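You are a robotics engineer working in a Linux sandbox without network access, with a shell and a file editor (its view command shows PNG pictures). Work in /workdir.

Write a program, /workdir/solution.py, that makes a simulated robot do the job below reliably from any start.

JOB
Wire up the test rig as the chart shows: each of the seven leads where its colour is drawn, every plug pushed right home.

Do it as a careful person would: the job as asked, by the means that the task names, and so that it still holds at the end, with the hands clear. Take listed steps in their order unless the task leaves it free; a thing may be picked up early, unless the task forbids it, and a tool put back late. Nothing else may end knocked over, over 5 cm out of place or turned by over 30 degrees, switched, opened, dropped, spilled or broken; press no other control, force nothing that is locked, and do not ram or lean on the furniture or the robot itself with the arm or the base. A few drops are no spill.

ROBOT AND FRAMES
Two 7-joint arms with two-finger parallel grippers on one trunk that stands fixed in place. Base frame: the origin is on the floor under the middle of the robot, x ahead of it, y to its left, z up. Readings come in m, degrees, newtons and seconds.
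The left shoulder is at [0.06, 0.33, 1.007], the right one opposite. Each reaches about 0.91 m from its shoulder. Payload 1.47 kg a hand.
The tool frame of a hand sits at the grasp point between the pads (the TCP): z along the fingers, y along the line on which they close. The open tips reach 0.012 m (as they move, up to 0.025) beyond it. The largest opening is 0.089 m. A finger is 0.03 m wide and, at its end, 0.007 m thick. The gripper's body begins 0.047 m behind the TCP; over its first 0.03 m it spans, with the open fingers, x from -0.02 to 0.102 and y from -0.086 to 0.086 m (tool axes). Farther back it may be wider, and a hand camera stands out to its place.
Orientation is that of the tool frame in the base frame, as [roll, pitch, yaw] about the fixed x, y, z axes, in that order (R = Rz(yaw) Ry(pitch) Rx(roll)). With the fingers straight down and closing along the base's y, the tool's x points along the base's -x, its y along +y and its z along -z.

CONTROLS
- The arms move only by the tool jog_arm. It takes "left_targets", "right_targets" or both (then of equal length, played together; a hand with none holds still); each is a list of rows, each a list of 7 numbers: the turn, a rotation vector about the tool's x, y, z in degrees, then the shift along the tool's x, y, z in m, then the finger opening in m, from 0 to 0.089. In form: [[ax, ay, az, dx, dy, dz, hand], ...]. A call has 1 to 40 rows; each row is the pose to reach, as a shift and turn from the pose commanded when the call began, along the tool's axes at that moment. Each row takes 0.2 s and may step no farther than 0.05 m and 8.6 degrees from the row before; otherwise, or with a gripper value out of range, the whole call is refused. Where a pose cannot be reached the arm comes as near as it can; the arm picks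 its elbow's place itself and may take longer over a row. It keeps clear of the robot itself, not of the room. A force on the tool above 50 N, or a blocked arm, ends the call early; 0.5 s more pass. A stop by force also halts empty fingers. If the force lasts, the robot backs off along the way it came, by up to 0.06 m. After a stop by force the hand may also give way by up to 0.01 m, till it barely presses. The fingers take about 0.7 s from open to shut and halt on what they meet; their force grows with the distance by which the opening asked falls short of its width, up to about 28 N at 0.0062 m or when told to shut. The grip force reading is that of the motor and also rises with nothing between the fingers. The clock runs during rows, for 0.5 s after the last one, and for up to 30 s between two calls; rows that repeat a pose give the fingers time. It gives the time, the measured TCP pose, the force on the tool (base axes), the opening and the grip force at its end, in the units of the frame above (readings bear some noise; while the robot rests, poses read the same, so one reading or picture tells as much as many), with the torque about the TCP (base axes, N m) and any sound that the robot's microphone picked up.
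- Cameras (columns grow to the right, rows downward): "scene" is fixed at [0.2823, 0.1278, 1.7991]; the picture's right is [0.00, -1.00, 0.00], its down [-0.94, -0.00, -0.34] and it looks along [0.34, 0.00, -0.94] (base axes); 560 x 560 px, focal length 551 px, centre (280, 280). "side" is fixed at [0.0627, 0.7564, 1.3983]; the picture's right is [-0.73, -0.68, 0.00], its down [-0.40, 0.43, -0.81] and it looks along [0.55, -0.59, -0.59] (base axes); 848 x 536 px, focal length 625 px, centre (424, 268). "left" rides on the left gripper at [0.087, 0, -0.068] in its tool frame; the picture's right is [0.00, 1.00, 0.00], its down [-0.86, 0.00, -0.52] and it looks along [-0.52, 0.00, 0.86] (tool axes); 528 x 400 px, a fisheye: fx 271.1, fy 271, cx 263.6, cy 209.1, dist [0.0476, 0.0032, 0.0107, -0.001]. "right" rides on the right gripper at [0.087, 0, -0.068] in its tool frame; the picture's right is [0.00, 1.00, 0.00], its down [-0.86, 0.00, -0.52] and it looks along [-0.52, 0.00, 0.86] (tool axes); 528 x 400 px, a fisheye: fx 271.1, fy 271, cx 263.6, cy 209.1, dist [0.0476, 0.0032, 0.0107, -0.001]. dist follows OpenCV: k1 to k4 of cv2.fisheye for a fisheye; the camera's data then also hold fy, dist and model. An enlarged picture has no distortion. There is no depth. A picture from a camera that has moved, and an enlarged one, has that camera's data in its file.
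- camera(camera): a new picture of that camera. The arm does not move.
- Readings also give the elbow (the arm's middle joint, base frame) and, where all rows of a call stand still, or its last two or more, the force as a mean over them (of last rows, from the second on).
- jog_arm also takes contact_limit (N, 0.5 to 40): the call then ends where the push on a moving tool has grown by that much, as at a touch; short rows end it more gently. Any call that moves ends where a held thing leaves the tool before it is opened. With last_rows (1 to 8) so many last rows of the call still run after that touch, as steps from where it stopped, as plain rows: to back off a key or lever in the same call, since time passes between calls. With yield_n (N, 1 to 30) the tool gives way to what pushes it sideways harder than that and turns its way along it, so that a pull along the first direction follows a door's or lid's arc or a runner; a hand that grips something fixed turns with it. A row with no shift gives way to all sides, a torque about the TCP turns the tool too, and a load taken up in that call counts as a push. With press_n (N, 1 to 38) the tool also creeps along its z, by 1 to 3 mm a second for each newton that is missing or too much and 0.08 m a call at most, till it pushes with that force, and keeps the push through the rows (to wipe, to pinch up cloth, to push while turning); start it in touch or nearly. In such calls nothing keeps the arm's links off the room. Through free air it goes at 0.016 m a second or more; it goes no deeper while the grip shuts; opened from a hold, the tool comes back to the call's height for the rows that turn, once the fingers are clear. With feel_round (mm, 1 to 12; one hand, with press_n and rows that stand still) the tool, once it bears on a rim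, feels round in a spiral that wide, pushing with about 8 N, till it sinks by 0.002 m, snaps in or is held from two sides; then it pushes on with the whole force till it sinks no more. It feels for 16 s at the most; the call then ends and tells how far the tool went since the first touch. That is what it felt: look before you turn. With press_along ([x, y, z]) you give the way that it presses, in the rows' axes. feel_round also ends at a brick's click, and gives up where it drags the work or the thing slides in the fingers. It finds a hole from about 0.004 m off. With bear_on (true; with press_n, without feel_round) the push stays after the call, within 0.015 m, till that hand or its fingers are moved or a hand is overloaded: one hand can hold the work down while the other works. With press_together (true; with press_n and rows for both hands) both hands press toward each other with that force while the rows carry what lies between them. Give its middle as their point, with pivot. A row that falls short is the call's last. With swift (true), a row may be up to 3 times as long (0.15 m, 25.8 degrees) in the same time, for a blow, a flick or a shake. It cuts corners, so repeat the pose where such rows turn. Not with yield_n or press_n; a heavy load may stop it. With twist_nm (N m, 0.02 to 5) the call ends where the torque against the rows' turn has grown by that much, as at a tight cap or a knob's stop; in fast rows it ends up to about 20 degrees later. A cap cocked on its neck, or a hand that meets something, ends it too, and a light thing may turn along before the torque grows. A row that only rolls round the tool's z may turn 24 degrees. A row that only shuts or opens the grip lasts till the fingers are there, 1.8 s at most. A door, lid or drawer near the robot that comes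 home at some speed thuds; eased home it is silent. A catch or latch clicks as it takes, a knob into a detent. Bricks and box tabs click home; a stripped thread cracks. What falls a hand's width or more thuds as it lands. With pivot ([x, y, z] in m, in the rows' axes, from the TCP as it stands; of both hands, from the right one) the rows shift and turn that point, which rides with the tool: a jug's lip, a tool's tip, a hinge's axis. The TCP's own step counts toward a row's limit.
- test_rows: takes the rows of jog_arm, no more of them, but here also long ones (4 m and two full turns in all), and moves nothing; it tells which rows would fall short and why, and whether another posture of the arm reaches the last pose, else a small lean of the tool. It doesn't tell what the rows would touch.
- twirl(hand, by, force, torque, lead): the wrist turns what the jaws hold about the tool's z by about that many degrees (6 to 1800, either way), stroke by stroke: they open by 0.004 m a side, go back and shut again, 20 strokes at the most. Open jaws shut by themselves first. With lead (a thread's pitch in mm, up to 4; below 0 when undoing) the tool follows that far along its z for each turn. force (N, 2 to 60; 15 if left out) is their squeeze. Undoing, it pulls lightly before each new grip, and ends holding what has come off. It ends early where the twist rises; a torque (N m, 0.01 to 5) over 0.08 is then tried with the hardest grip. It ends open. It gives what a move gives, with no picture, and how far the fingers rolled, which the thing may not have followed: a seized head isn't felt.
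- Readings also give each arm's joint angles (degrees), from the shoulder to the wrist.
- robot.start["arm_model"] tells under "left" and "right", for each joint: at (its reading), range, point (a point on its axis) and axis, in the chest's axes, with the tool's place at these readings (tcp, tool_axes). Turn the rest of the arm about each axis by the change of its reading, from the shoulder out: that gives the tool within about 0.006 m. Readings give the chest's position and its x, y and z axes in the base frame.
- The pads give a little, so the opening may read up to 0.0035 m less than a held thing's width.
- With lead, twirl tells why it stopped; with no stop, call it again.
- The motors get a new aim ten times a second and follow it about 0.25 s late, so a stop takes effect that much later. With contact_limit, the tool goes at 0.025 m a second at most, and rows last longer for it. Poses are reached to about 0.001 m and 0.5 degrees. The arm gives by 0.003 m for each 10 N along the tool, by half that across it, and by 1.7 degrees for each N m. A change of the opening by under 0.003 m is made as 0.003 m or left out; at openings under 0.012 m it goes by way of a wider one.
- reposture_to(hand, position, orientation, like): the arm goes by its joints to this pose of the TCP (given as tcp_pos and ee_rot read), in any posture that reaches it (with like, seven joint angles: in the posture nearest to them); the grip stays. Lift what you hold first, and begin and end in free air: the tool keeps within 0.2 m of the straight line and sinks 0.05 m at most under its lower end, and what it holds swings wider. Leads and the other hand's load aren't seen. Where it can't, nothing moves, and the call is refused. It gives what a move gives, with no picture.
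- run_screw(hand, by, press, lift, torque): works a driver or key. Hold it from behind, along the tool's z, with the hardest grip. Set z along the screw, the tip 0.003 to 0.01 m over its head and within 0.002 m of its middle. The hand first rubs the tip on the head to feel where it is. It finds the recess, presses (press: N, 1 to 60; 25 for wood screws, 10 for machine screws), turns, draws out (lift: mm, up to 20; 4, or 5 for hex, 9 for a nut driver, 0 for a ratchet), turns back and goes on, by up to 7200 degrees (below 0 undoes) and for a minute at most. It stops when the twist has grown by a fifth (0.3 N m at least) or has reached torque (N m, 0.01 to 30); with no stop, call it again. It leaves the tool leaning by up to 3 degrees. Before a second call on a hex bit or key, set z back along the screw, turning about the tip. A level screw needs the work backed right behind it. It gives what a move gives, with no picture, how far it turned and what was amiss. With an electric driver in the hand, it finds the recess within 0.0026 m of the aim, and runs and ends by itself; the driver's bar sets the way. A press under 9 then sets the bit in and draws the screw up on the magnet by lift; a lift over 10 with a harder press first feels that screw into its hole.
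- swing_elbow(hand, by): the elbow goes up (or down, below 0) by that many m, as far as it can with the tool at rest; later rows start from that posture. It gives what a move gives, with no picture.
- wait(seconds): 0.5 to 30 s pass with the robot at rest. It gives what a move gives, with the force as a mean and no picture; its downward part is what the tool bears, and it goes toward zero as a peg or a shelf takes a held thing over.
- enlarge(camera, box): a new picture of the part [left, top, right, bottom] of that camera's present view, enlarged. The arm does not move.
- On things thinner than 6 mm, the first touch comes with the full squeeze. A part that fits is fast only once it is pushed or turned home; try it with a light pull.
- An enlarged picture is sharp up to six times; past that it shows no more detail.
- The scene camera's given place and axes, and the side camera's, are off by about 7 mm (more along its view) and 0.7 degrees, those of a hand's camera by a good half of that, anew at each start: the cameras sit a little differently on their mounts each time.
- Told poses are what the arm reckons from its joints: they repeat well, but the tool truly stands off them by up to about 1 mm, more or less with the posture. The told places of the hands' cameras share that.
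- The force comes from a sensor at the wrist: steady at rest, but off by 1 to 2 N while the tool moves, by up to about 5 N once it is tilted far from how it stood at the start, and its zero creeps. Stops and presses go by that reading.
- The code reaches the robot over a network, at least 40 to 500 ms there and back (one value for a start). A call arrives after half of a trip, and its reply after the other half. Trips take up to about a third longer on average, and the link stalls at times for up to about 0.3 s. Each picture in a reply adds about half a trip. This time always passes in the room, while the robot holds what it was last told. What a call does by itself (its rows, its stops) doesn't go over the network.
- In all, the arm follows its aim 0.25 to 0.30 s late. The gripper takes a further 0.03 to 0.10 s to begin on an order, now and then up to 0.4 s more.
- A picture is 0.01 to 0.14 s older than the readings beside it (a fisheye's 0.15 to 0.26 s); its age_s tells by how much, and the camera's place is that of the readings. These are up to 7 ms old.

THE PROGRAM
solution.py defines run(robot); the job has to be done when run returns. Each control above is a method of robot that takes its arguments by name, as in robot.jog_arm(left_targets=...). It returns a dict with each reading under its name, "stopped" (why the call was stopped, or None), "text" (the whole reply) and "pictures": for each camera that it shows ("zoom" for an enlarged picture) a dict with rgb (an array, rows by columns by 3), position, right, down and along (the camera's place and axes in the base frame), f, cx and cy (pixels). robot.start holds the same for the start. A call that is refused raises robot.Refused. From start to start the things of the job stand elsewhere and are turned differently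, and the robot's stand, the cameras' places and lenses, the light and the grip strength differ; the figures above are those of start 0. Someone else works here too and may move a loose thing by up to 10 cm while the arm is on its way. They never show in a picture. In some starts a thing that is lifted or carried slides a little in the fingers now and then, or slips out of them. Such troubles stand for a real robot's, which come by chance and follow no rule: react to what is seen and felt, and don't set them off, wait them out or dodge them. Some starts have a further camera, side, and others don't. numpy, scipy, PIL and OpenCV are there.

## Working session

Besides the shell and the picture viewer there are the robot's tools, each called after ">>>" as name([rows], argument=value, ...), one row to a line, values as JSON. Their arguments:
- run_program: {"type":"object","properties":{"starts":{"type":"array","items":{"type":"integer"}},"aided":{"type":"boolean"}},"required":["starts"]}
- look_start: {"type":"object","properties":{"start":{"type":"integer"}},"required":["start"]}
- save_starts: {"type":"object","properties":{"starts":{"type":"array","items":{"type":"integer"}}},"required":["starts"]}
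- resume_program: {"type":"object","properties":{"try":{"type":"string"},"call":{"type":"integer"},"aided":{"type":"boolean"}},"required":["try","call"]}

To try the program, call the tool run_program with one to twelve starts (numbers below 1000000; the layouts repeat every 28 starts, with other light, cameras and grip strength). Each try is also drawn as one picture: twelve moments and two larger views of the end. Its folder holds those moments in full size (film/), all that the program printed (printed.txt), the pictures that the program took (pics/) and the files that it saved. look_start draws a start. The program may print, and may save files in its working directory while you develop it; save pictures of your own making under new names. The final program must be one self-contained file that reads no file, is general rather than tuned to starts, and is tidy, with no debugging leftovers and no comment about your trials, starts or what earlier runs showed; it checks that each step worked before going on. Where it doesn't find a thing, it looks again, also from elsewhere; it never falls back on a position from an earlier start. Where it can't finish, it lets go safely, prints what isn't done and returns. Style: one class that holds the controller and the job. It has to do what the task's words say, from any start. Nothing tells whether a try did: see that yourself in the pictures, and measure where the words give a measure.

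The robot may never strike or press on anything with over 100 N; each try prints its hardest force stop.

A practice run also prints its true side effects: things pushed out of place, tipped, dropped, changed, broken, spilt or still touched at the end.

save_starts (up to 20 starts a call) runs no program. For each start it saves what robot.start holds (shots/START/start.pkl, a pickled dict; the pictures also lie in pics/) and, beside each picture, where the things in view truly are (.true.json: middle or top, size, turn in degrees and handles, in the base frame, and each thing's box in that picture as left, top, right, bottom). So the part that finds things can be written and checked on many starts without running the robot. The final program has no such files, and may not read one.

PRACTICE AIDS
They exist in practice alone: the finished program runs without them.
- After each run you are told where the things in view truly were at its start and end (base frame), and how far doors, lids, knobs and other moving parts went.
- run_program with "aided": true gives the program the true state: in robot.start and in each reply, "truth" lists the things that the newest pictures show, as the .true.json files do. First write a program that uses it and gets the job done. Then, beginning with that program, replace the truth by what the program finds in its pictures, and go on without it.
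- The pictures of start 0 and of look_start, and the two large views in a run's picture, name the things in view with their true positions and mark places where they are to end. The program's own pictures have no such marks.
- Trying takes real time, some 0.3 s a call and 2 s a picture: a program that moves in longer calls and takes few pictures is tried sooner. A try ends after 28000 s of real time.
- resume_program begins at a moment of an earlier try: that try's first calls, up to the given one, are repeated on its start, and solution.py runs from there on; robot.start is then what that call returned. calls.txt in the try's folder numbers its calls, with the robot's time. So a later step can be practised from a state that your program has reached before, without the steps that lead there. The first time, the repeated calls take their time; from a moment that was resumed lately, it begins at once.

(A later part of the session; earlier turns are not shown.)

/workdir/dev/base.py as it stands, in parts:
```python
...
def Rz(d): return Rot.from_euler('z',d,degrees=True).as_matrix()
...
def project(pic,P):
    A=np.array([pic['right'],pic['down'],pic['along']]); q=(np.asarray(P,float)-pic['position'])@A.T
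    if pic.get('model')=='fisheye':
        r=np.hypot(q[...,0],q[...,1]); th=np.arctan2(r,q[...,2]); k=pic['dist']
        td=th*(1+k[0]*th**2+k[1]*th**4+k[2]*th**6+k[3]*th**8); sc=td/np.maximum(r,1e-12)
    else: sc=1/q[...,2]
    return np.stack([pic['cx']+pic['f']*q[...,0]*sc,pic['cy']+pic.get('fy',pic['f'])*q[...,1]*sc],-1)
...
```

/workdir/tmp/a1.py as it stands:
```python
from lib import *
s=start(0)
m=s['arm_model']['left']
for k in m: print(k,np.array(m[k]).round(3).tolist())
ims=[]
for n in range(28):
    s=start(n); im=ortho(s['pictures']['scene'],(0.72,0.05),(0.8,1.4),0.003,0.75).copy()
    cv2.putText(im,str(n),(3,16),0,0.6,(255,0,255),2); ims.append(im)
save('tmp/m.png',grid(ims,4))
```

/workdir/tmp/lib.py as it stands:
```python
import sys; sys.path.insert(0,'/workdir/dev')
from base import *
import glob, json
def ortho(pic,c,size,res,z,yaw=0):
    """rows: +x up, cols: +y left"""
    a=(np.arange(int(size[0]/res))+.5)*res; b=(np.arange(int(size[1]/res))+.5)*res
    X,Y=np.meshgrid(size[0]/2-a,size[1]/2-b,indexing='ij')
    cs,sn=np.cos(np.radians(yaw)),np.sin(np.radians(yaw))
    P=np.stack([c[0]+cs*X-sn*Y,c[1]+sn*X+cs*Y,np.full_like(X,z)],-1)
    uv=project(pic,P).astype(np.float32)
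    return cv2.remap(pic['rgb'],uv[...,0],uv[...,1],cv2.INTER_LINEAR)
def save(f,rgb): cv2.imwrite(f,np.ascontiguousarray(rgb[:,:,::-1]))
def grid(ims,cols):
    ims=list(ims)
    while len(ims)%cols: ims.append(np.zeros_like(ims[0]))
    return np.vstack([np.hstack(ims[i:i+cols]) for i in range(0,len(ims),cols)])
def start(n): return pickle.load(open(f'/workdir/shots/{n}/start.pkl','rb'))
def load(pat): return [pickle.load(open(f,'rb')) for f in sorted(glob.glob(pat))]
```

View /workdir/tmp/m.png

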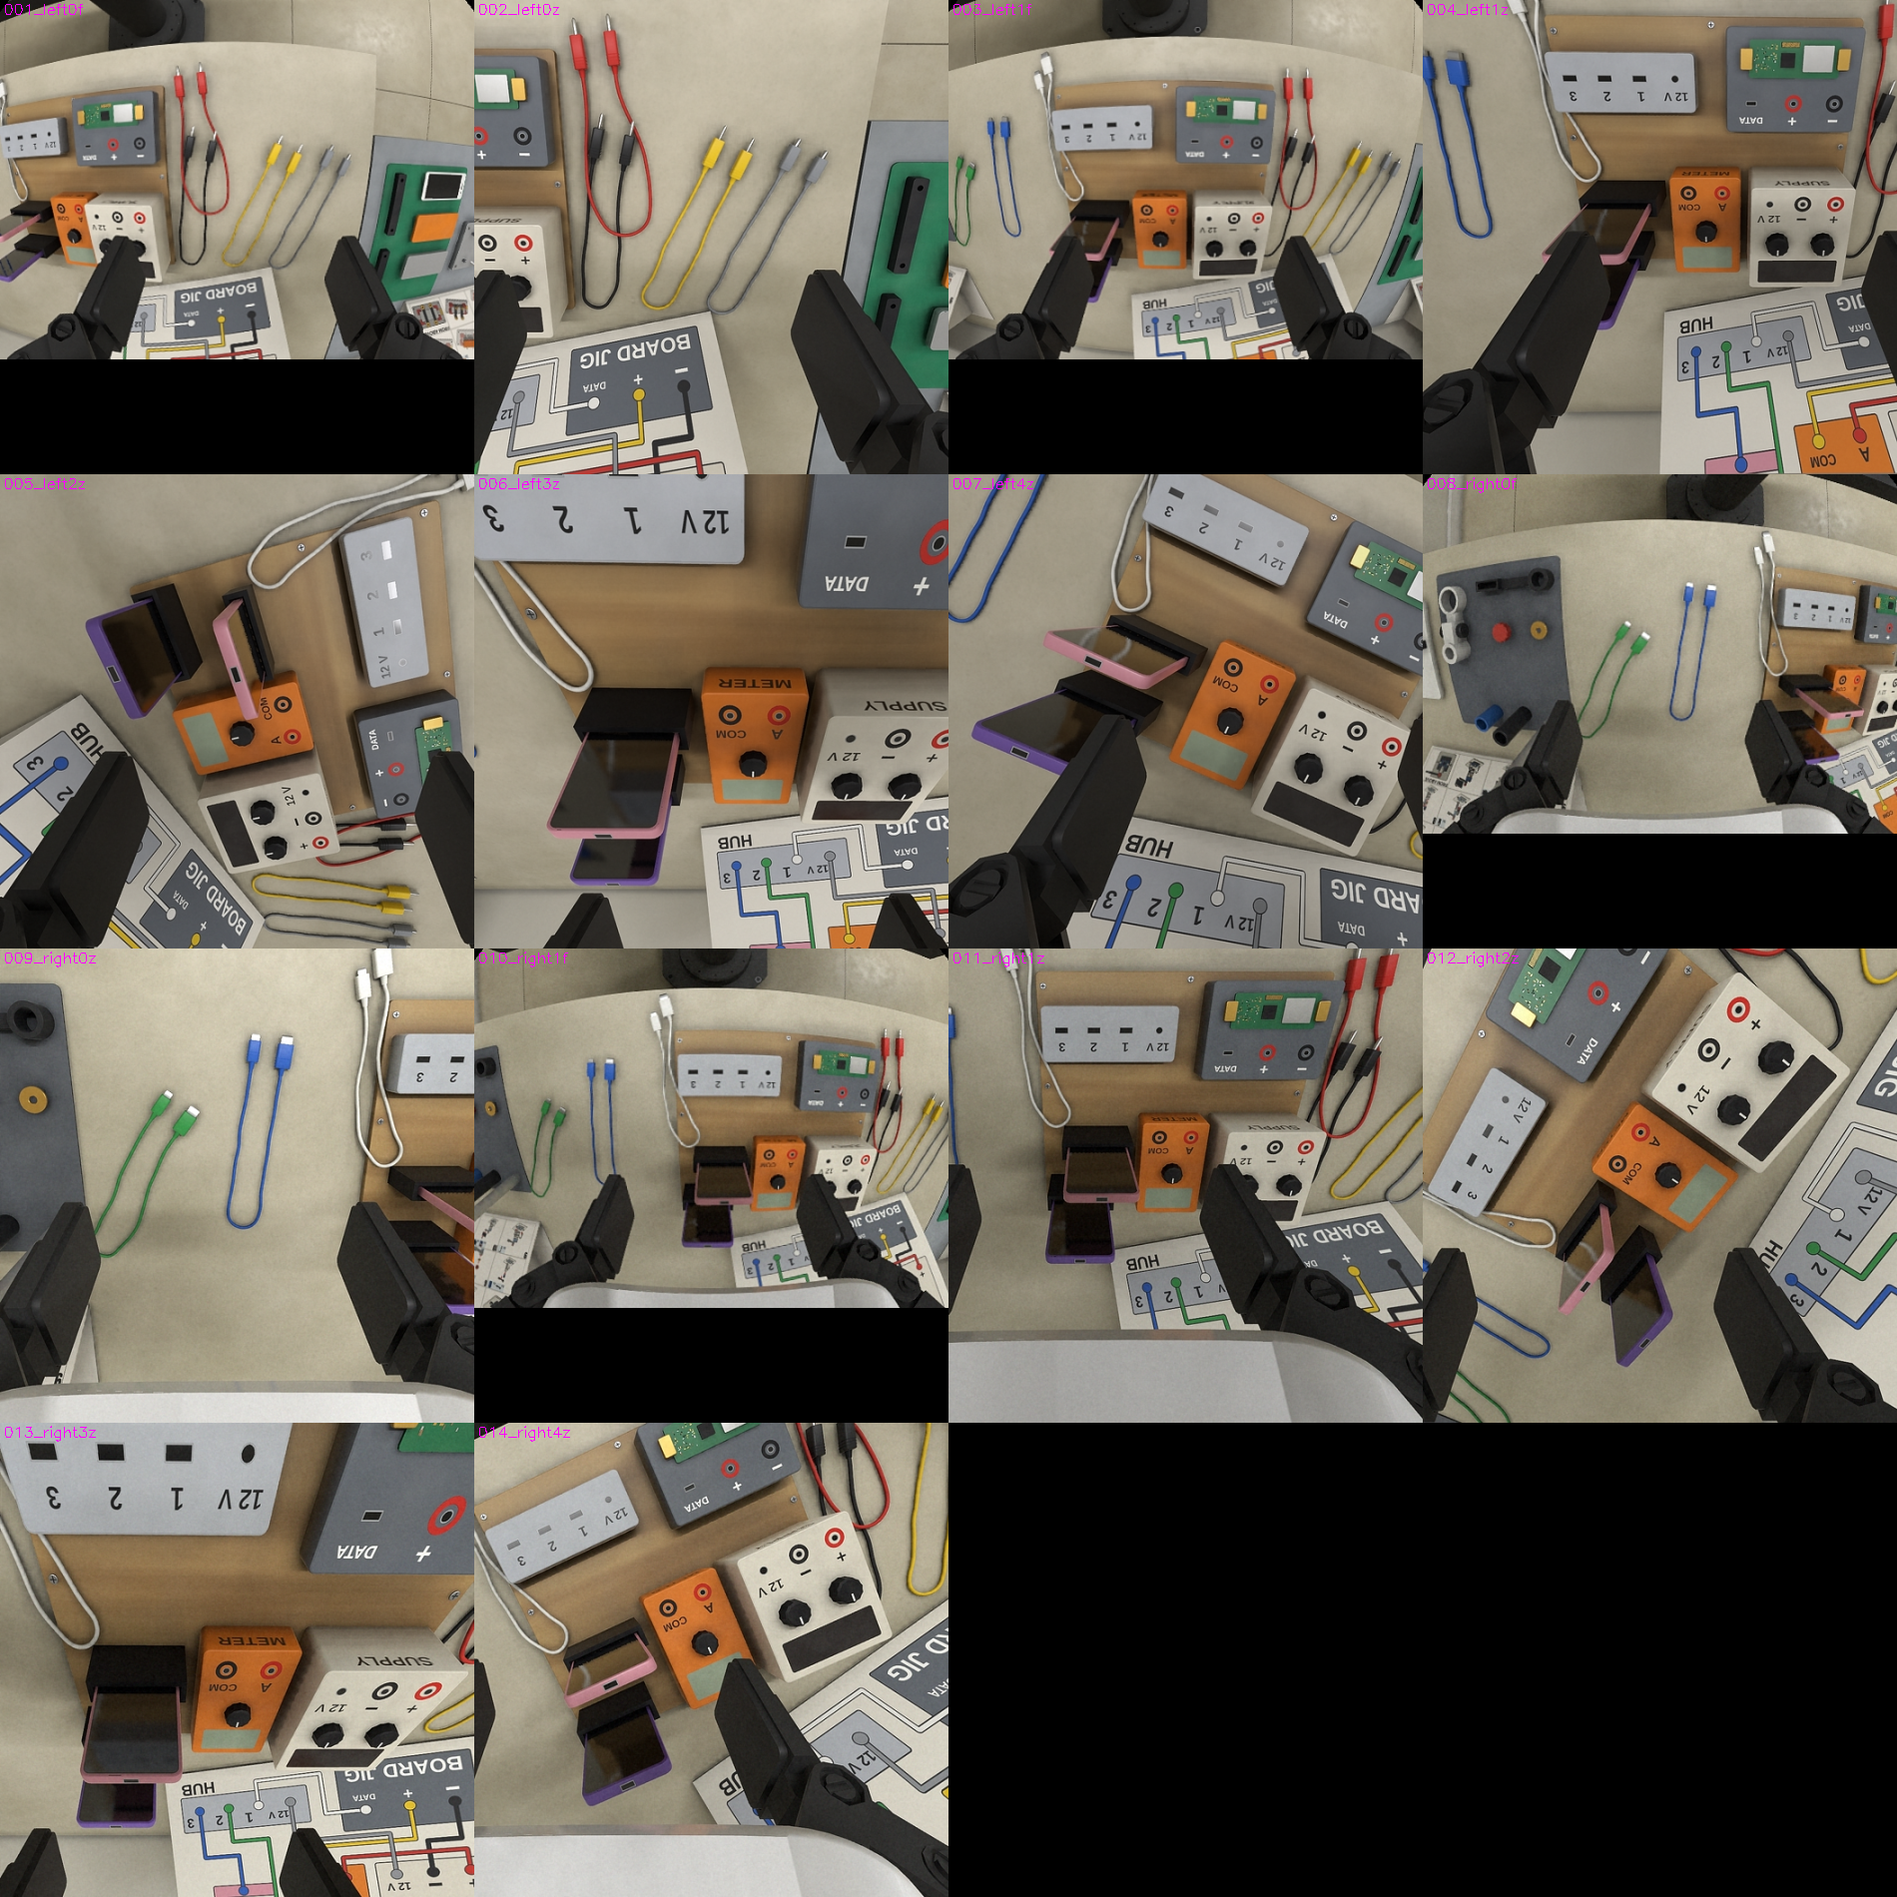

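```bash
cd /workdir; sed -i 's/^for k in m: .*/print({k:m[k] for k in m if k not in ("at","range","point","axis")})/' tmp/a1.py; python3 tmp/a1.py
```

```text
{'slides': [False, False, False, False, False, False, False], 'tcp': [0.3479, 0.1795, 0.1004], 'tool_axes': [[-1.0, 0.0022, -0.0006], [0.0022, 1.0, 0.0011], [0.0006, 0.0011, -1.0]]}
```

View /workdir/tmp/m.png

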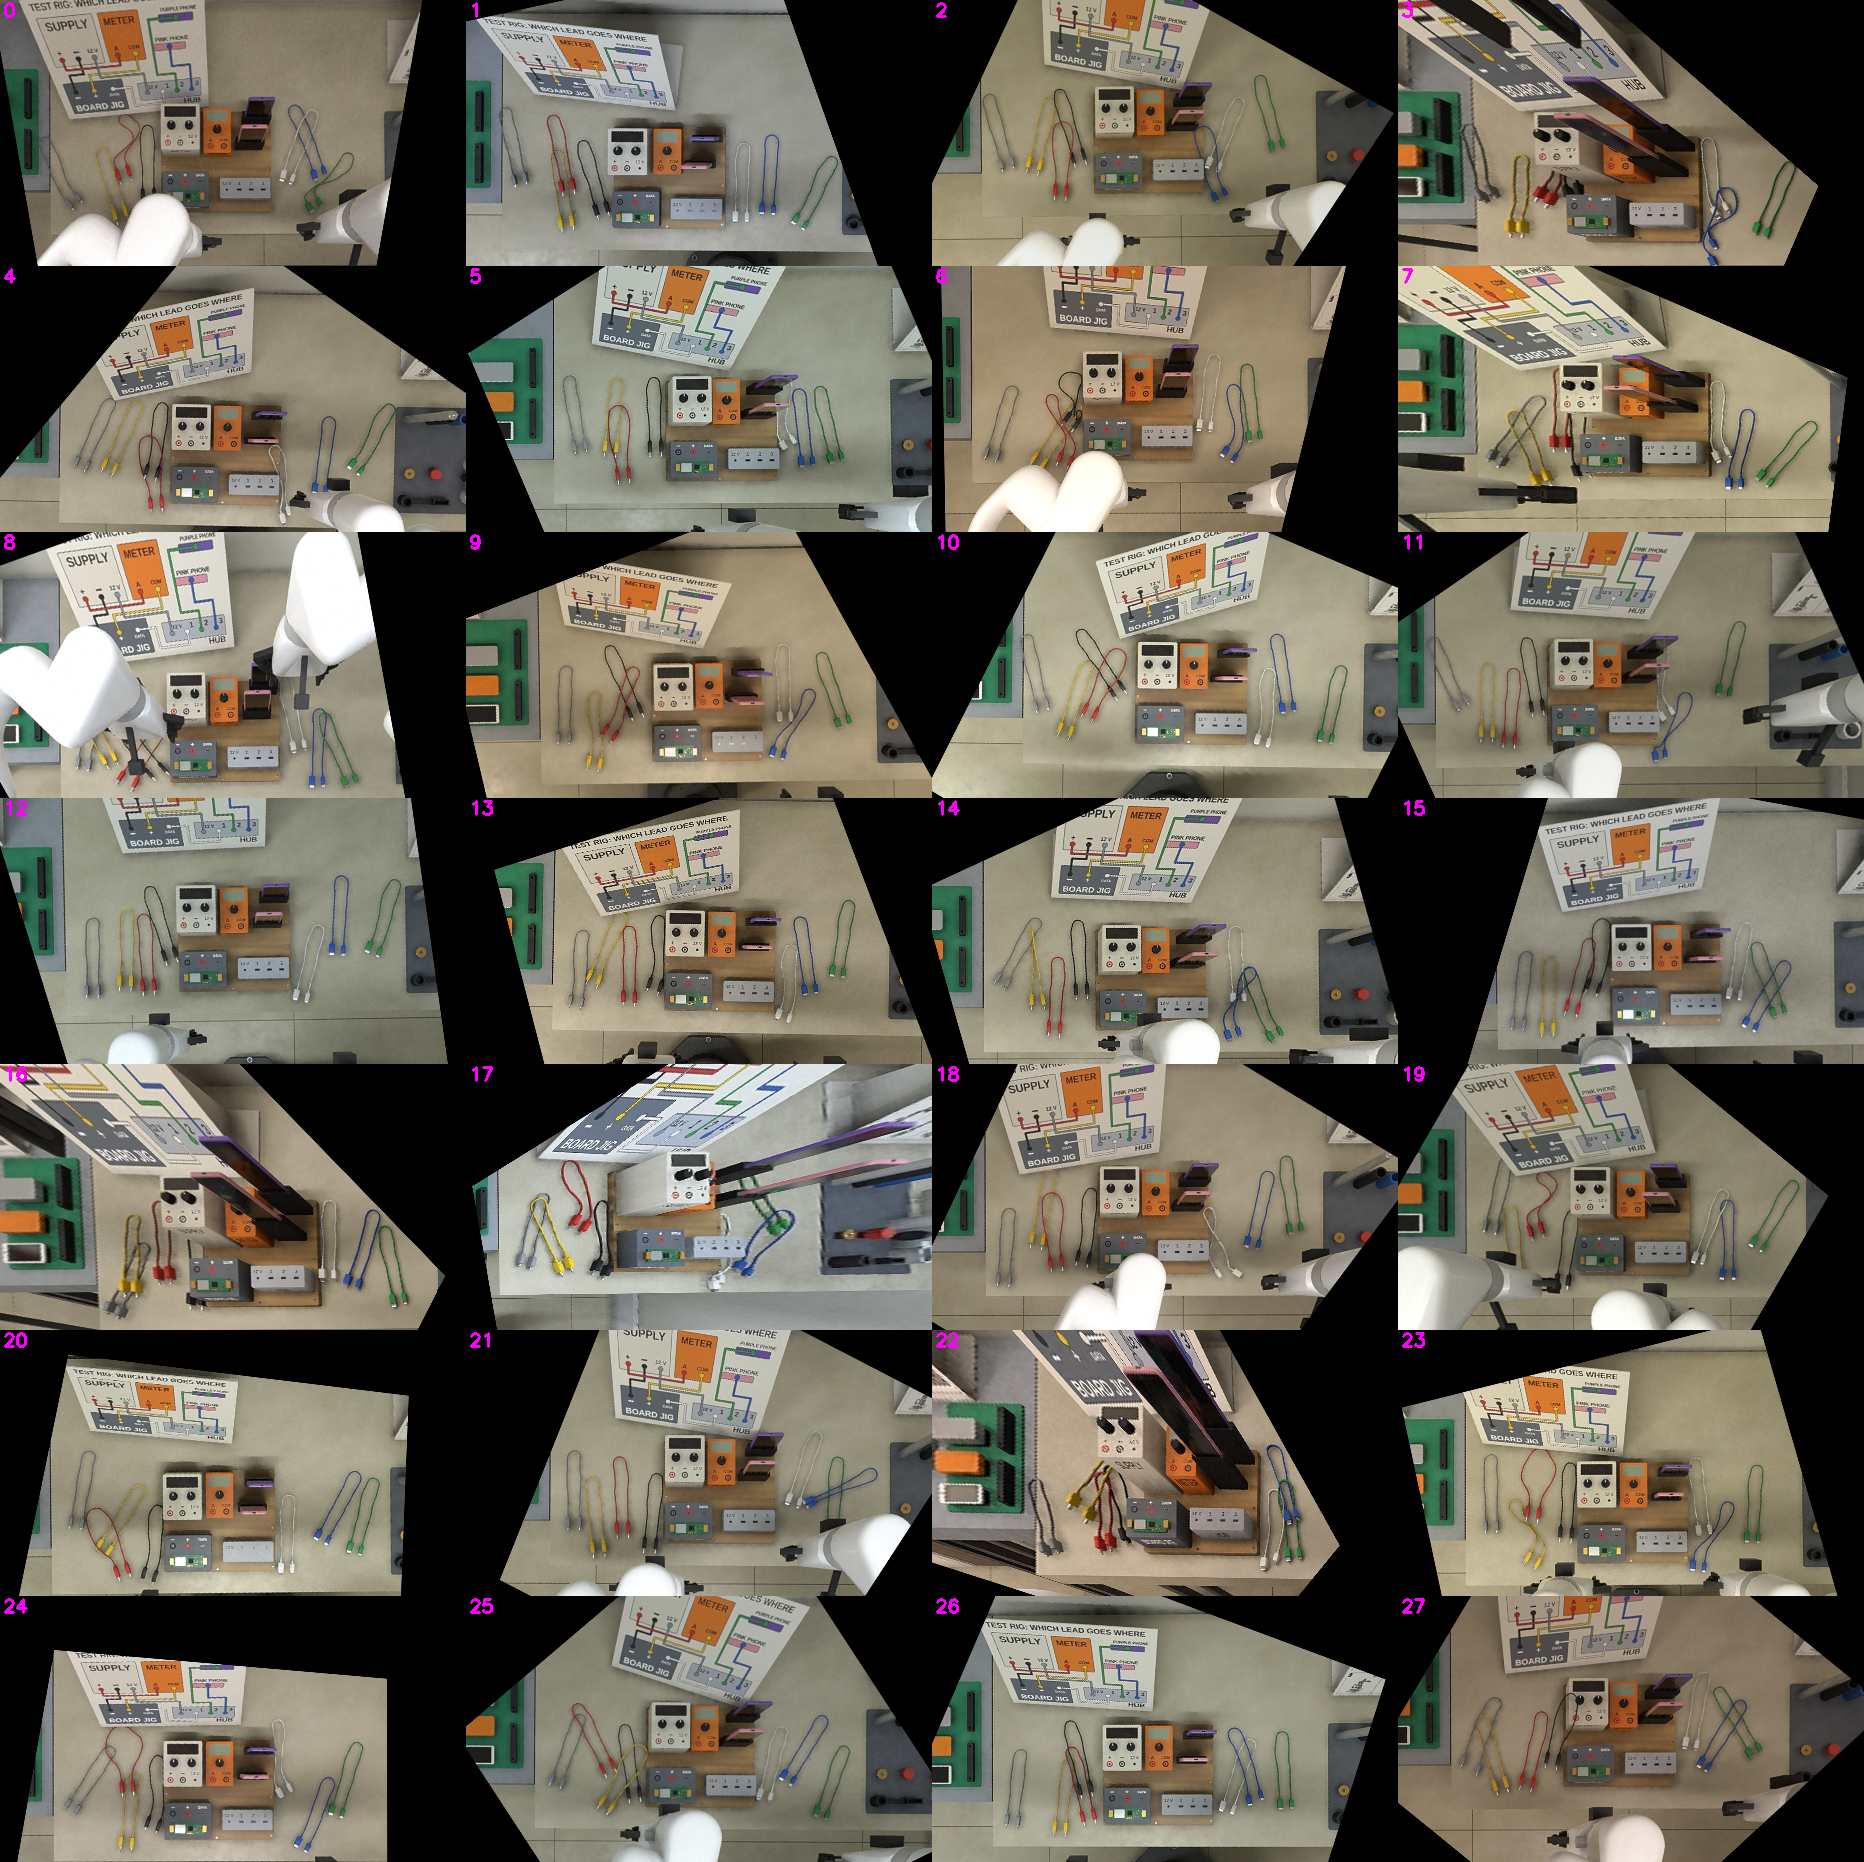

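```bash
cd /workdir; cat > tmp/a2.py <<'E'
from lib import *
P=load('runs/010_start4/004_left1z.pkl')[0]
print({k:v for k,v in P.items() if k!='rgb'})
ims=[]
def tick(im,c,size,res):
    im=im.copy()
    for x in np.arange(0.3,1.0,0.02):
        r=int((c[0]+size[0]/2-x)/res)
        if 0<=r<im.shape[0]: cv2.line(im,(0,r),(8,r),(255,0,255)); cv2.putText(im,f'{x:.2f}',(10,r+4),0,0.4,(255,0,255))
    for y in np.arange(-0.3,0.4,0.02):
        q=int((c[1]+size[1]/2-y)/res)
        if 0<=q<im.shape[1]: cv2.line(im,(q,0),(q,8),(255,0,255)); cv2.putText(im,f'{y:.2f}',(q-14,20),0,0.35,(255,0,255))
    return im
for z in (0.787,0.822):
    c=(0.58,0.06);size=(0.36,0.40);res=0.0005
    ims.append(tick(ortho(P,c,size,res,z),c,size,res))
save('tmp/m.png',grid(ims,2))
E
python3 tmp/a2.py
```

```text
{'position': array([0.4065, 0.1207, 1.1217]), 'right': array([-0.0008,  1.    , -0.    ]), 'down': array([0.9339, 0.0007, 0.3575]), 'along': array([ 0.3575,  0.0003, -0.9339]), 'f': 349.7, 'cx': 351.5, 'cy': 182.4, 'age_s': 0.183, 'tag': 'left1z', 'left_pose': (array([0.4797, 0.1202, 1.0401]), array([[-0.9845, -0.0014, -0.1754],
       [-0.0017,  1.    ,  0.0014],
       [ 0.1754,  0.0017, -0.9845]])), 'right_pose': (array([ 0.3601, -0.4002,  1.0798]), array([[-1.    ,  0.0035,  0.0017],
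       [ 0.0035,  1.    , -0.    ],
       [-0.0017,  0.    , -1.    ]])), 'gap': {'left': 0.0888, 'right': 0.0888}}
```

View /workdir/tmp/m.png

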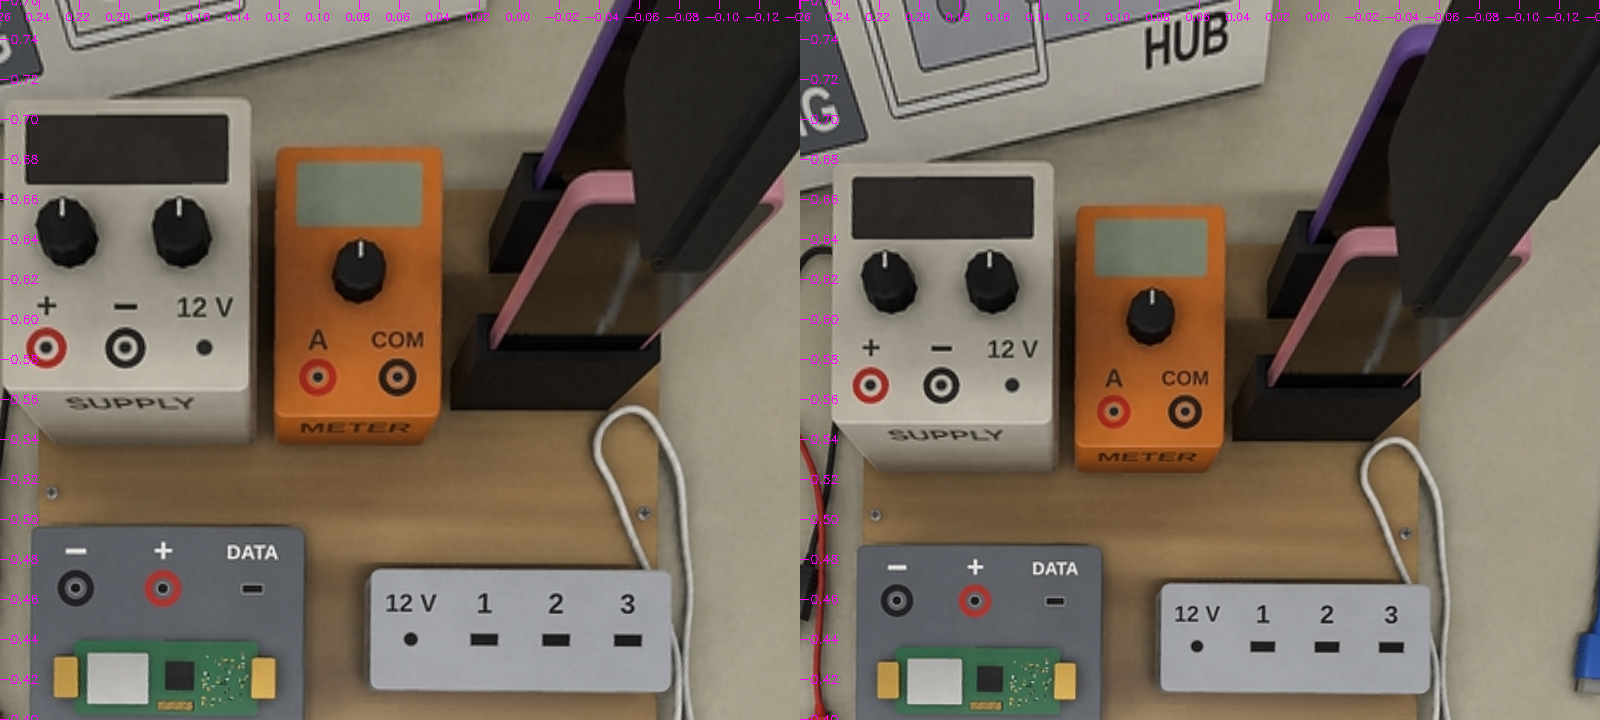

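```bash
cd /workdir; cat > tmp/rigf.py <<'E'
from lib import *
from scipy.optimize import least_squares
RED,BLK=(190,45,40),(38,38,40)
# face: x0,x1,y0,y1,z,colour
FACES={'jig':(-0.072,0.030,-0.069,0.065,0.037,(95,98,108)),
 'hub':(-0.051,0.009,-0.251,-0.103,0.036,(165,168,176)),
 'supply':(0.083,0.213,-0.045,0.065,0.072,(190,187,175)),
 'meter':(0.083,0.213,-0.137,-0.055,0.045,(195,105,35)),
 'pink':(0.102,0.111,-0.222,-0.154,0.150,(200,130,150)),
 'purple':(0.178,0.187,-0.241,-0.173,0.150,(100,65,150))}
SOCK={'jig-':('jig',0,0.0435,'black'),'jig+':('jig',0,0,'red'),'data':('jig',0,-0.044,'C'),
 'h12':('hub',-0.025,-0.123,'dot'),'h1':('hub',-0.025,-0.159,'A'),'h2':('hub',-0.025,-0.195,'A'),'h3':('hub',-0.025,-0.231,'A'),
 's+':('supply',0.101,0.045,'red'),'s-':('supply',0.101,0.010,'black'),'s12':('supply',0.101,-0.025,'dot'),
 'A':('meter',0.101,-0.076,'red'),'COM':('meter',0.101,-0.115,'black'),
 'pink':('pink',0.1065,-0.188,'C'),'purple':('purple',0.1825,-0.2075,'C')}
def drawing(face,X,Y):
    x0,x1,y0,y1,z,col=FACES[face]
    im=np.empty(X.shape+(3,),np.float32); im[:]=(140,105,60)
    im[(X>x0)&(X<x1)&(Y>y0)&(Y<y1)]=col
    for f,x,y,k in SOCK.values():
        if f!=face: continue
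        r=np.hypot(X-x,Y-y)
        if k in('red','black'):
            im[(r>0.005)&(r<0.00875)]=RED if k=='red' else BLK; im[r<0.0023]=BLK
        elif k=='dot': im[r<0.0035]=BLK
        else:
            a,b=(0.003,0.0068) if k=='A' else (0.002,0.0048)
            im[(abs(X-x)<a)&(abs(Y-y)<b)]=BLK
    return im
def mesh(x0,x1,y0,y1,res):
    return np.meshgrid(x0+res*np.arange(round((x1-x0)/res)+1),y0+res*np.arange(round((y1-y0)/res)+1),indexing='ij')
def sample(pic,P):
    uv=project(pic,P).astype(np.float32)
    return cv2.remap(pic['rgb'],uv[...,0],uv[...,1],cv2.INTER_LINEAR).astype(np.float32)
def toworld(rig,X,Y,Z):
    return np.stack(np.broadcast_arrays(X,Y,Z),-1)@Rz(rig[3]).T+rig[:3]
def rough(pic):
    best=(-1,None); res=0.003
    for yaw in range(-18,19,3):
        tot=0; rig=np.array([0.55,0.15,0.75,yaw])
        for f in('jig','hub','supply','meter'):
            x0,x1,y0,y1,z,col=FACES[f]; m=0.009
            X,Y=mesh(x0-m,x1+m,y0-m,y1+m,res); t=drawing(f,X,Y)
            X,Y=np.meshgrid(X[0,0]+res*np.arange(-70,X.shape[0]+70),Y[0,0]+res*np.arange(-70,X.shape[1]+70),indexing='ij')
            tot=tot+cv2.matchTemplate(sample(pic,toworld(rig,X,Y,z)),cv2.GaussianBlur(t,(0,0),0.8),cv2.TM_CCOEFF_NORMED)/4
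        i,j=np.unravel_index(tot.argmax(),tot.shape)
        if tot[i,j]>best[0]: best=(tot[i,j],np.r_[toworld(rig,(i-70)*res,(j-70)*res,0),yaw])
    return best
def spot(pic,rig,name,reach,at=None):
    f,x,y,k=SOCK[name]; z=FACES[f][4]; res=0.00025
    a,b=(0.004,0.012) if f in('pink','purple') else (0.011,0.011)
    X,Y=mesh(x-a,x+a,y-b,y+b,res); t=cv2.GaussianBlur(drawing(f,X,Y),(0,0),2)
    n=round(reach/res)
    X,Y=mesh(x-a-n*res,x+a+n*res,y-b-n*res,y+b+n*res,res)
    d=np.zeros(3) if at is None else at
    sc=cv2.matchTemplate(sample(pic,toworld(rig,X+d[0],Y+d[1],z+d[2])),t,cv2.TM_CCOEFF_NORMED)
    i,j=np.unravel_index(sc.argmax(),sc.shape)
    return sc[i,j],project(pic,toworld(rig,x+d[0]+(i-n)*res,y+d[1]+(j-n)*res,z+d[2]))
def corr(pic,c):
    A=np.array([pic['right'],pic['down'],pic['along']]); d=dict(pic)
    d['position']=pic['position']+c[:3]@A
    d['right'],d['down'],d['along']=Rot.from_rotvec(c[3:]).as_matrix()@A
    return d
names=list(SOCK); M=np.array([[SOCK[n][1],SOCK[n][2],FACES[SOCK[n][0]][4]] for n in names])
def adjust(pics,rig,sig):
    x=np.r_[rig,np.zeros(12),np.zeros(42)]
    for reach in(0.012,0.005,0.003):
        obs=[]
        for p in pics:
            k=4+6*(p['tag'][0]=='r'); q=corr(p,x[k:k+6]); o=[]
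            for i,n in enumerate(names):
                s,uv=spot(q,x[:4],n,reach,x[16+3*i:19+3*i])
                if s>0.75: o.append((i,*uv))
            if o: obs.append((p,k,np.array(o)))
        def res(x):
            W=toworld(x[:4],*(M+x[16:].reshape(-1,3)).T)
            r=[((project(corr(p,x[k:k+6]),W[o[:,0].astype(int)])-o[:,1:])/p['f']*0.3/0.0003).ravel() for p,k,o in obs]
            return np.concatenate(r+[x[4:16]/np.tile([0.003]*3+[0.006]*3,2),x[16:]/sig])
        s=least_squares(res,x,loss='soft_l1',x_scale='jac'); x=s.x
    return x,s.fun[:-54],[len(o) for p,k,o in obs]
if __name__=='__main__':
    D=[]
    for n in(1,2,3,4):
        pics=[p for p in load(f'runs/010_start{n}/*.pkl') if p['tag'][-2]!='0']
        t=time.time(); sc,rig=rough(pics[0]); print(n,sc,rig,time.time()-t)
        x,r,cnt=adjust(pics,rig,0.01); print(x[:4],'cam',(x[4:16]*1000).round(1),np.median(abs(r)).round(2),np.std(r).round(2),cnt,time.time()-t)
        W=toworld(x[:4],*(M+x[16:].reshape(-1,3)).T)
        yaw=np.degrees(np.arctan2(*(W[3:7,:2][0]-W[6,:2])[::-1]))-90
        yaw=np.degrees(np.arctan2(*(W[7,:2]-W[11,:2])[::-1]))-90
        D.append((W-[*W[1,:2],0.75])@Rz(yaw))
    D=np.array(D)*1000
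    for i,n in enumerate(names): print(n,D[:,i].mean(0).round(1),D[:,i].std(0).round(1))
    print(D[:,12:].round(1))
E
python3 tmp/rigf.py
```

```text
1 0.3581029 [0.511 0.237 0.75  0.   ] 0.6332545280456543
[0.5158 0.2358 0.7501 0.3219] cam [ 0.1  1.7 -5.4  7.8  5.9 -0.3  4.5  2.  -0.5 -5.  -7.7 -0.8] 0.66 1.77 [10, 12, 13, 8, 10, 12, 11, 11, 9, 11] 4.425019979476929
2 0.3092003 [0.619 0.186 0.75  0.   ] 0.5120916366577148
[0.6164 0.1825 0.7522 0.2713] cam [-1.8  0.   5.7 -0.8  2.3 -4.8 -4.3  0.9  0.2  2.8 -2.1  1.3] 0.81 1.32 [11, 13, 12, 11, 11, 7, 7, 11, 10, 9] 4.399714946746826
3 0.35987493 [0.46  0.081 0.75  0.   ] 0.47209715843200684
[0.4652 0.0829 0.7477 0.2722] cam [ 1.9  5.9 -0.9 -0.7 -0.5 -3.1  2.3 -0.9 -6.8 -0.4 -4.3  0. ] 0.63 1.17 [12, 13, 9, 7, 8, 13, 13, 10, 8, 8] 4.695988893508911
4 0.37921166 [0.466 0.177 0.75  0.   ] 0.5359103679656982
[0.4656 0.1817 0.7491 0.4107] cam [  0.   -1.5   5.7   2.2 -12.6   4.4  -4.4   0.9  -8.2   5.4  -9.7  -0.6] 0.71 1.1 [12, 12, 8, 6, 12, 13, 14, 11, 11, 12] 4.512041091918945
jig- [ 0.1 43.2 37.2] [0.1 0.3 1.9]
jig+ [ 0.   0.  37.3] [0.  0.  1.8]
data [ -0.  -44.2  37.5] [0.6 0.4 2.1]
h12 [ -24.  -122.1   36.4] [0.4 0.7 1.1]
h1 [ -24.3 -158.1   36.1] [0.4 1.  1.7]
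h2 [ -24.2 -193.2   35.7] [0.4 1.4 2.2]
h3 [ -24.3 -228.4   35.2] [0.5 1.7 2.3]
s+ [100.4  45.9  71.3] [0.7 0.8 1.6]
s- [100.6  11.1  70.9] [0.5 0.4 1.5]
s12 [100.5 -24.   71.3] [0.6 0.5 1.5]
A [100.5 -75.1  44.9] [0.6 0.8 1.7]
COM [ 100.4 -113.3   44.8] [0.7 1.  1.9]
pink [ 111.1 -188.4  149.1] [1.4 1.4 1.3]
purple [ 184.1 -208.3  150.3] [1.5 1.3 1.1]
[[[ 110.9 -188.2  149.1]
  [ 182.5 -208.7  150.8]]

 [[ 109.1 -186.4  151.2]
  [ 182.7 -206.   151.8]]

 [[ 113.  -190.2  147.5]
  [ 186.  -209.3  149.5]]

 [[ 111.3 -189.   148.5]
  [ 185.2 -209.1  149.2]]]
```

```bash
cd /workdir; cat > tmp/a3.py <<'E'
from rigf import *
import rigf
from scipy.sparse import lil_matrix
S=[]
for n in(1,2,3,4):
    pics=[p for p in load(f'runs/010_start{n}/*.pkl') if p['tag'][-2]!='0']
    sc,rig=rough(pics[0]); x,r,cnt=adjust(pics,rig,0.01)
    obs=[]
    for p in pics:
        k=4+6*(p['tag'][0]=='r'); q=corr(p,x[k:k+6]); o=[]
        for i,nm in enumerate(names):
            s,uv=spot(q,x[:4],nm,0.003,x[16+3*i:19+3*i])
            if s>0.8: o.append((i,*uv))
        if o: obs.append((p,int(p['tag'][0]=='r'),np.array(o)))
    S.append((x,obs))
pickle.dump(S,open('tmp/obs.pkl','wb'))
E
python3 tmp/a3.py; cat > tmp/a4.py <<'E'
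from rigf import *
S=pickle.load(open('tmp/obs.pkl','rb'))
for mode in('plain','f','posture'):
    NP=4+14
    def res(v,full=False):
        Mm=M+v[:42].reshape(-1,3); r=[];pri=[v[:42]/0.01,v[3:5]/1e-5,[(v[21]+v[24]+v[27]-v[0]-v[3]-v[6])/3*0+(v[0]-v[6])/1e-5]];out=[]
        for j,(x,obs) in enumerate(S):
            u=v[42+NP*j:42+NP*(j+1)]
            W=toworld(np.r_[x[:2]+u[:2],0.75,x[3]+u[2]*100],*Mm.T)
            for p,k,o in obs:
                q=corr(p,u[4+6*k:10+6*k])
                if mode=='f':
                    q['f']=p['f']*(1+u[16+k]); q['fy']=p.get('fy',p['f'])*(1+u[16+k])
                e=((project(q,W[o[:,0].astype(int)])-o[:,1:])/p['f']*0.3/0.0003)
                if mode=='posture': e=e-0.7*e.mean(0)
                r.append(e.ravel()); out.append((j,p['tag'],np.median(e,0).round(1),np.abs(e-np.median(e,0)).mean().round(2)))
            pri+=[u[4:16]/np.tile([0.003]*3+[0.006]*3,2),u[16:]/0.01,u[3:4]]
        if full: return np.concatenate(r),out
        return np.concatenate(r+pri)
    s=least_squares(res,np.zeros(42+NP*4),loss='soft_l1',x_scale=1e-3)
    r,out=res(s.x,True); print(mode,np.median(abs(r)),r.std(),s.cost)
    print((s.x[42:].reshape(4,-1)[:,4:]*1000).round(1))
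    print({n:((M[i]+s.x[3*i:3*i+3])*1000).round(1).tolist() for i,n in enumerate(names)})
    if mode=='plain':
        for o in out[:20]: print(o)
E
python3 tmp/a4.py
```

```text
plain 0.7591531775330647 1.6157009176989978 486.6511045698596
[[  0.1   1.4  -5.4   7.7   5.6  -0.4   4.7   1.6  -0.6  -4.3  -7.1  -0.8   0.    0. ]
 [ -1.7  -1.    4.9  -2.3   2.   -3.3  -4.1   1.7  -0.3  -1.9   0.4   2.3   0.    0. ]
 [  2.5   5.4   0.6   2.7   3.4  -1.4   2.5  -0.7  -5.6   1.6  -4.5   1.    0.   -0. ]
 [ -0.4  -1.7   6.    3.5 -14.    2.5  -4.7   1.3  -7.6   3.9 -11.2  -2.3   0.    0. ]]
{'jig-': [0.0, 43.1, 36.6], 'jig+': [-0.0, -0.0, 36.6], 'data': [0.0, -44.3, 37.1], 'h12': [-23.8, -122.4, 35.2], 'h1': [-24.1, -158.4, 35.4], 'h2': [-24.1, -193.3, 35.6], 'h3': [-24.1, -228.4, 35.5], 's+': [100.4, 46.2, 70.6], 's-': [100.5, 11.1, 70.5], 's12': [100.5, -24.0, 70.9], 'A': [100.5, -75.3, 44.7], 'COM': [100.4, -113.4, 44.5], 'pink': [111.4, -188.7, 148.8], 'purple': [182.5, -207.5, 150.0]}
(0, 'left1f', array([ 0. , -0.1]), np.float64(0.26))
(0, 'left1z', array([ 0.1, -1. ]), np.float64(0.22))
(0, 'left2z', array([-0.5,  2.4]), np.float64(1.07))
(0, 'left3z', array([-0.1,  0.1]), np.float64(0.43))
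(0, 'left4z', array([ 1.9, -0.6]), np.float64(0.49))
(0, 'right1f', array([ 0.4, -0.9]), np.float64(0.35))
(0, 'right1z', array([-4.7,  0.2]), np.float64(0.64))
(0, 'right2z', array([1. , 3.8]), np.float64(1.91))
(0, 'right3z', array([-0. , -1.3]), np.float64(0.81))
(0, 'right4z', array([1. , 0.6]), np.float64(0.68))
(1, 'left1f', array([1.9, 1. ]), np.float64(0.22))
(1, 'left1z', array([ 0.3, -0.7]), np.float64(0.28))
(1, 'left2z', array([-1.8,  0.3]), np.float64(0.38))
(1, 'left3z', array([0.1, 0.8]), np.float64(0.6))
(1, 'left4z', array([ 0.3, -1.1]), np.float64(0.33))
(1, 'right1f', array([1.5, 0.5]), np.float64(0.22))
(1, 'right1z', array([ 0.1, -0.5]), np.float64(0.29))
(1, 'right2z', array([-1. ,  0.9]), np.float64(0.39))
(1, 'right3z', array([ 1.4, -5.5]), np.float64(1.13))
(1, 'right4z', array([0. , 0.6]), np.float64(0.47))
f 0.7048469649237108 1.544822130288778 465.9780349704701
[[ -0.    1.8  -5.1   6.5   5.8   0.5   3.9   1.9  -1.8  -4.7  -9.4  -0.3  -1.6   6.2]
 [ -1.7  -0.6   6.   -4.    2.1  -2.9  -3.8   2.1   1.6  -3.3   1.8   2.7  -4.3  -7.7]
 [  1.9   5.1   1.7   3.1   1.2  -0.9   2.4  -0.7  -6.9   1.1  -4.2   1.6  -6.2   4.2]
 [ -0.4  -1.7   8.2   2.8 -13.9   3.3  -4.9   1.3  -8.7   3.6 -11.6  -1.3  -8.3   4.2]]
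{'jig-': [0.1, 43.2, 36.4], 'jig+': [-0.0, -0.0, 36.5], 'data': [0.1, -44.3, 36.8], 'h12': [-23.9, -122.4, 35.1], 'h1': [-24.2, -158.5, 35.3], 'h2': [-24.2, -193.5, 35.5], 'h3': [-24.2, -228.6, 35.5], 's+': [100.6, 46.2, 70.3], 's-': [100.6, 11.1, 70.2], 's12': [100.6, -24.1, 70.7], 'A': [100.5, -75.5, 44.5], 'COM': [100.4, -113.6, 44.4], 'pink': [111.3, -188.8, 148.8], 'purple': [182.5, -207.5, 150.0]}
posture 0.3528185076658146 0.8017123250814541 171.6300344018939
[[ -0.4   3.7  -5.7   1.6   5.4  -0.9   3.5   2.4  -0.4  -6.   -8.8  -1.6   0.    0. ]
 [ -0.2   0.    4.1  -4.5   5.2  -5.6  -4.6   2.3  -0.5  -4.5  -1.4   1.7  -0.    0. ]
 [  2.5   5.1  -0.    3.4   3.9   1.3   2.3   0.9  -5.9  -3.   -4.    3.9   0.   -0. ]
 [ -0.8  -0.5   5.8   0.8 -15.1   3.6  -3.8   2.6  -8.2   1.5  -8.6  -0.1   0.    0. ]]
{'jig-': [0.1, 43.2, 36.9], 'jig+': [-0.0, -0.0, 37.0], 'data': [0.1, -44.2, 37.6], 'h12': [-23.9, -122.4, 35.5], 'h1': [-24.1, -158.5, 35.5], 'h2': [-24.2, -193.6, 35.6], 'h3': [-24.2, -228.7, 35.6], 's+': [100.6, 46.2, 70.8], 's-': [100.5, 11.0, 70.8], 's12': [100.5, -24.1, 71.2], 'A': [100.5, -75.3, 44.8], 'COM': [100.3, -113.5, 44.9], 'pink': [111.4, -188.6, 149.5], 'purple': [182.5, -207.5, 150.0]}
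```

```bash
cd /workdir; cat > tmp/a5.py <<'E'
from rigf import *
S=pickle.load(open('tmp/obs.pkl','rb'))
rows=[]
for x,obs in S:
    ims=[]
    for p,k,o in obs:
        q=corr(p,x[4+6*k:10+6*k])
        X,Y=mesh(0.09,0.21,-0.26,-0.14,0.0006)
        im=sample(q,toworld(np.r_[x[:2],0.75,x[3]],X,Y,0.150))[::-1,::-1].astype(np.uint8).copy()
        for c in((0.1114,-0.1886),(0.1825,-0.2075)):
            cv2.circle(im,(int((-0.14-c[1])/0.0006),int((0.21-c[0])/0.0006)),1,(0,255,0),-1)
        ims.append(im)
    rows+=ims[1:5]+ims[6:]
save('tmp/m.png',grid(rows,8))
E
python3 tmp/a5.py
```

```text
(no output)
```

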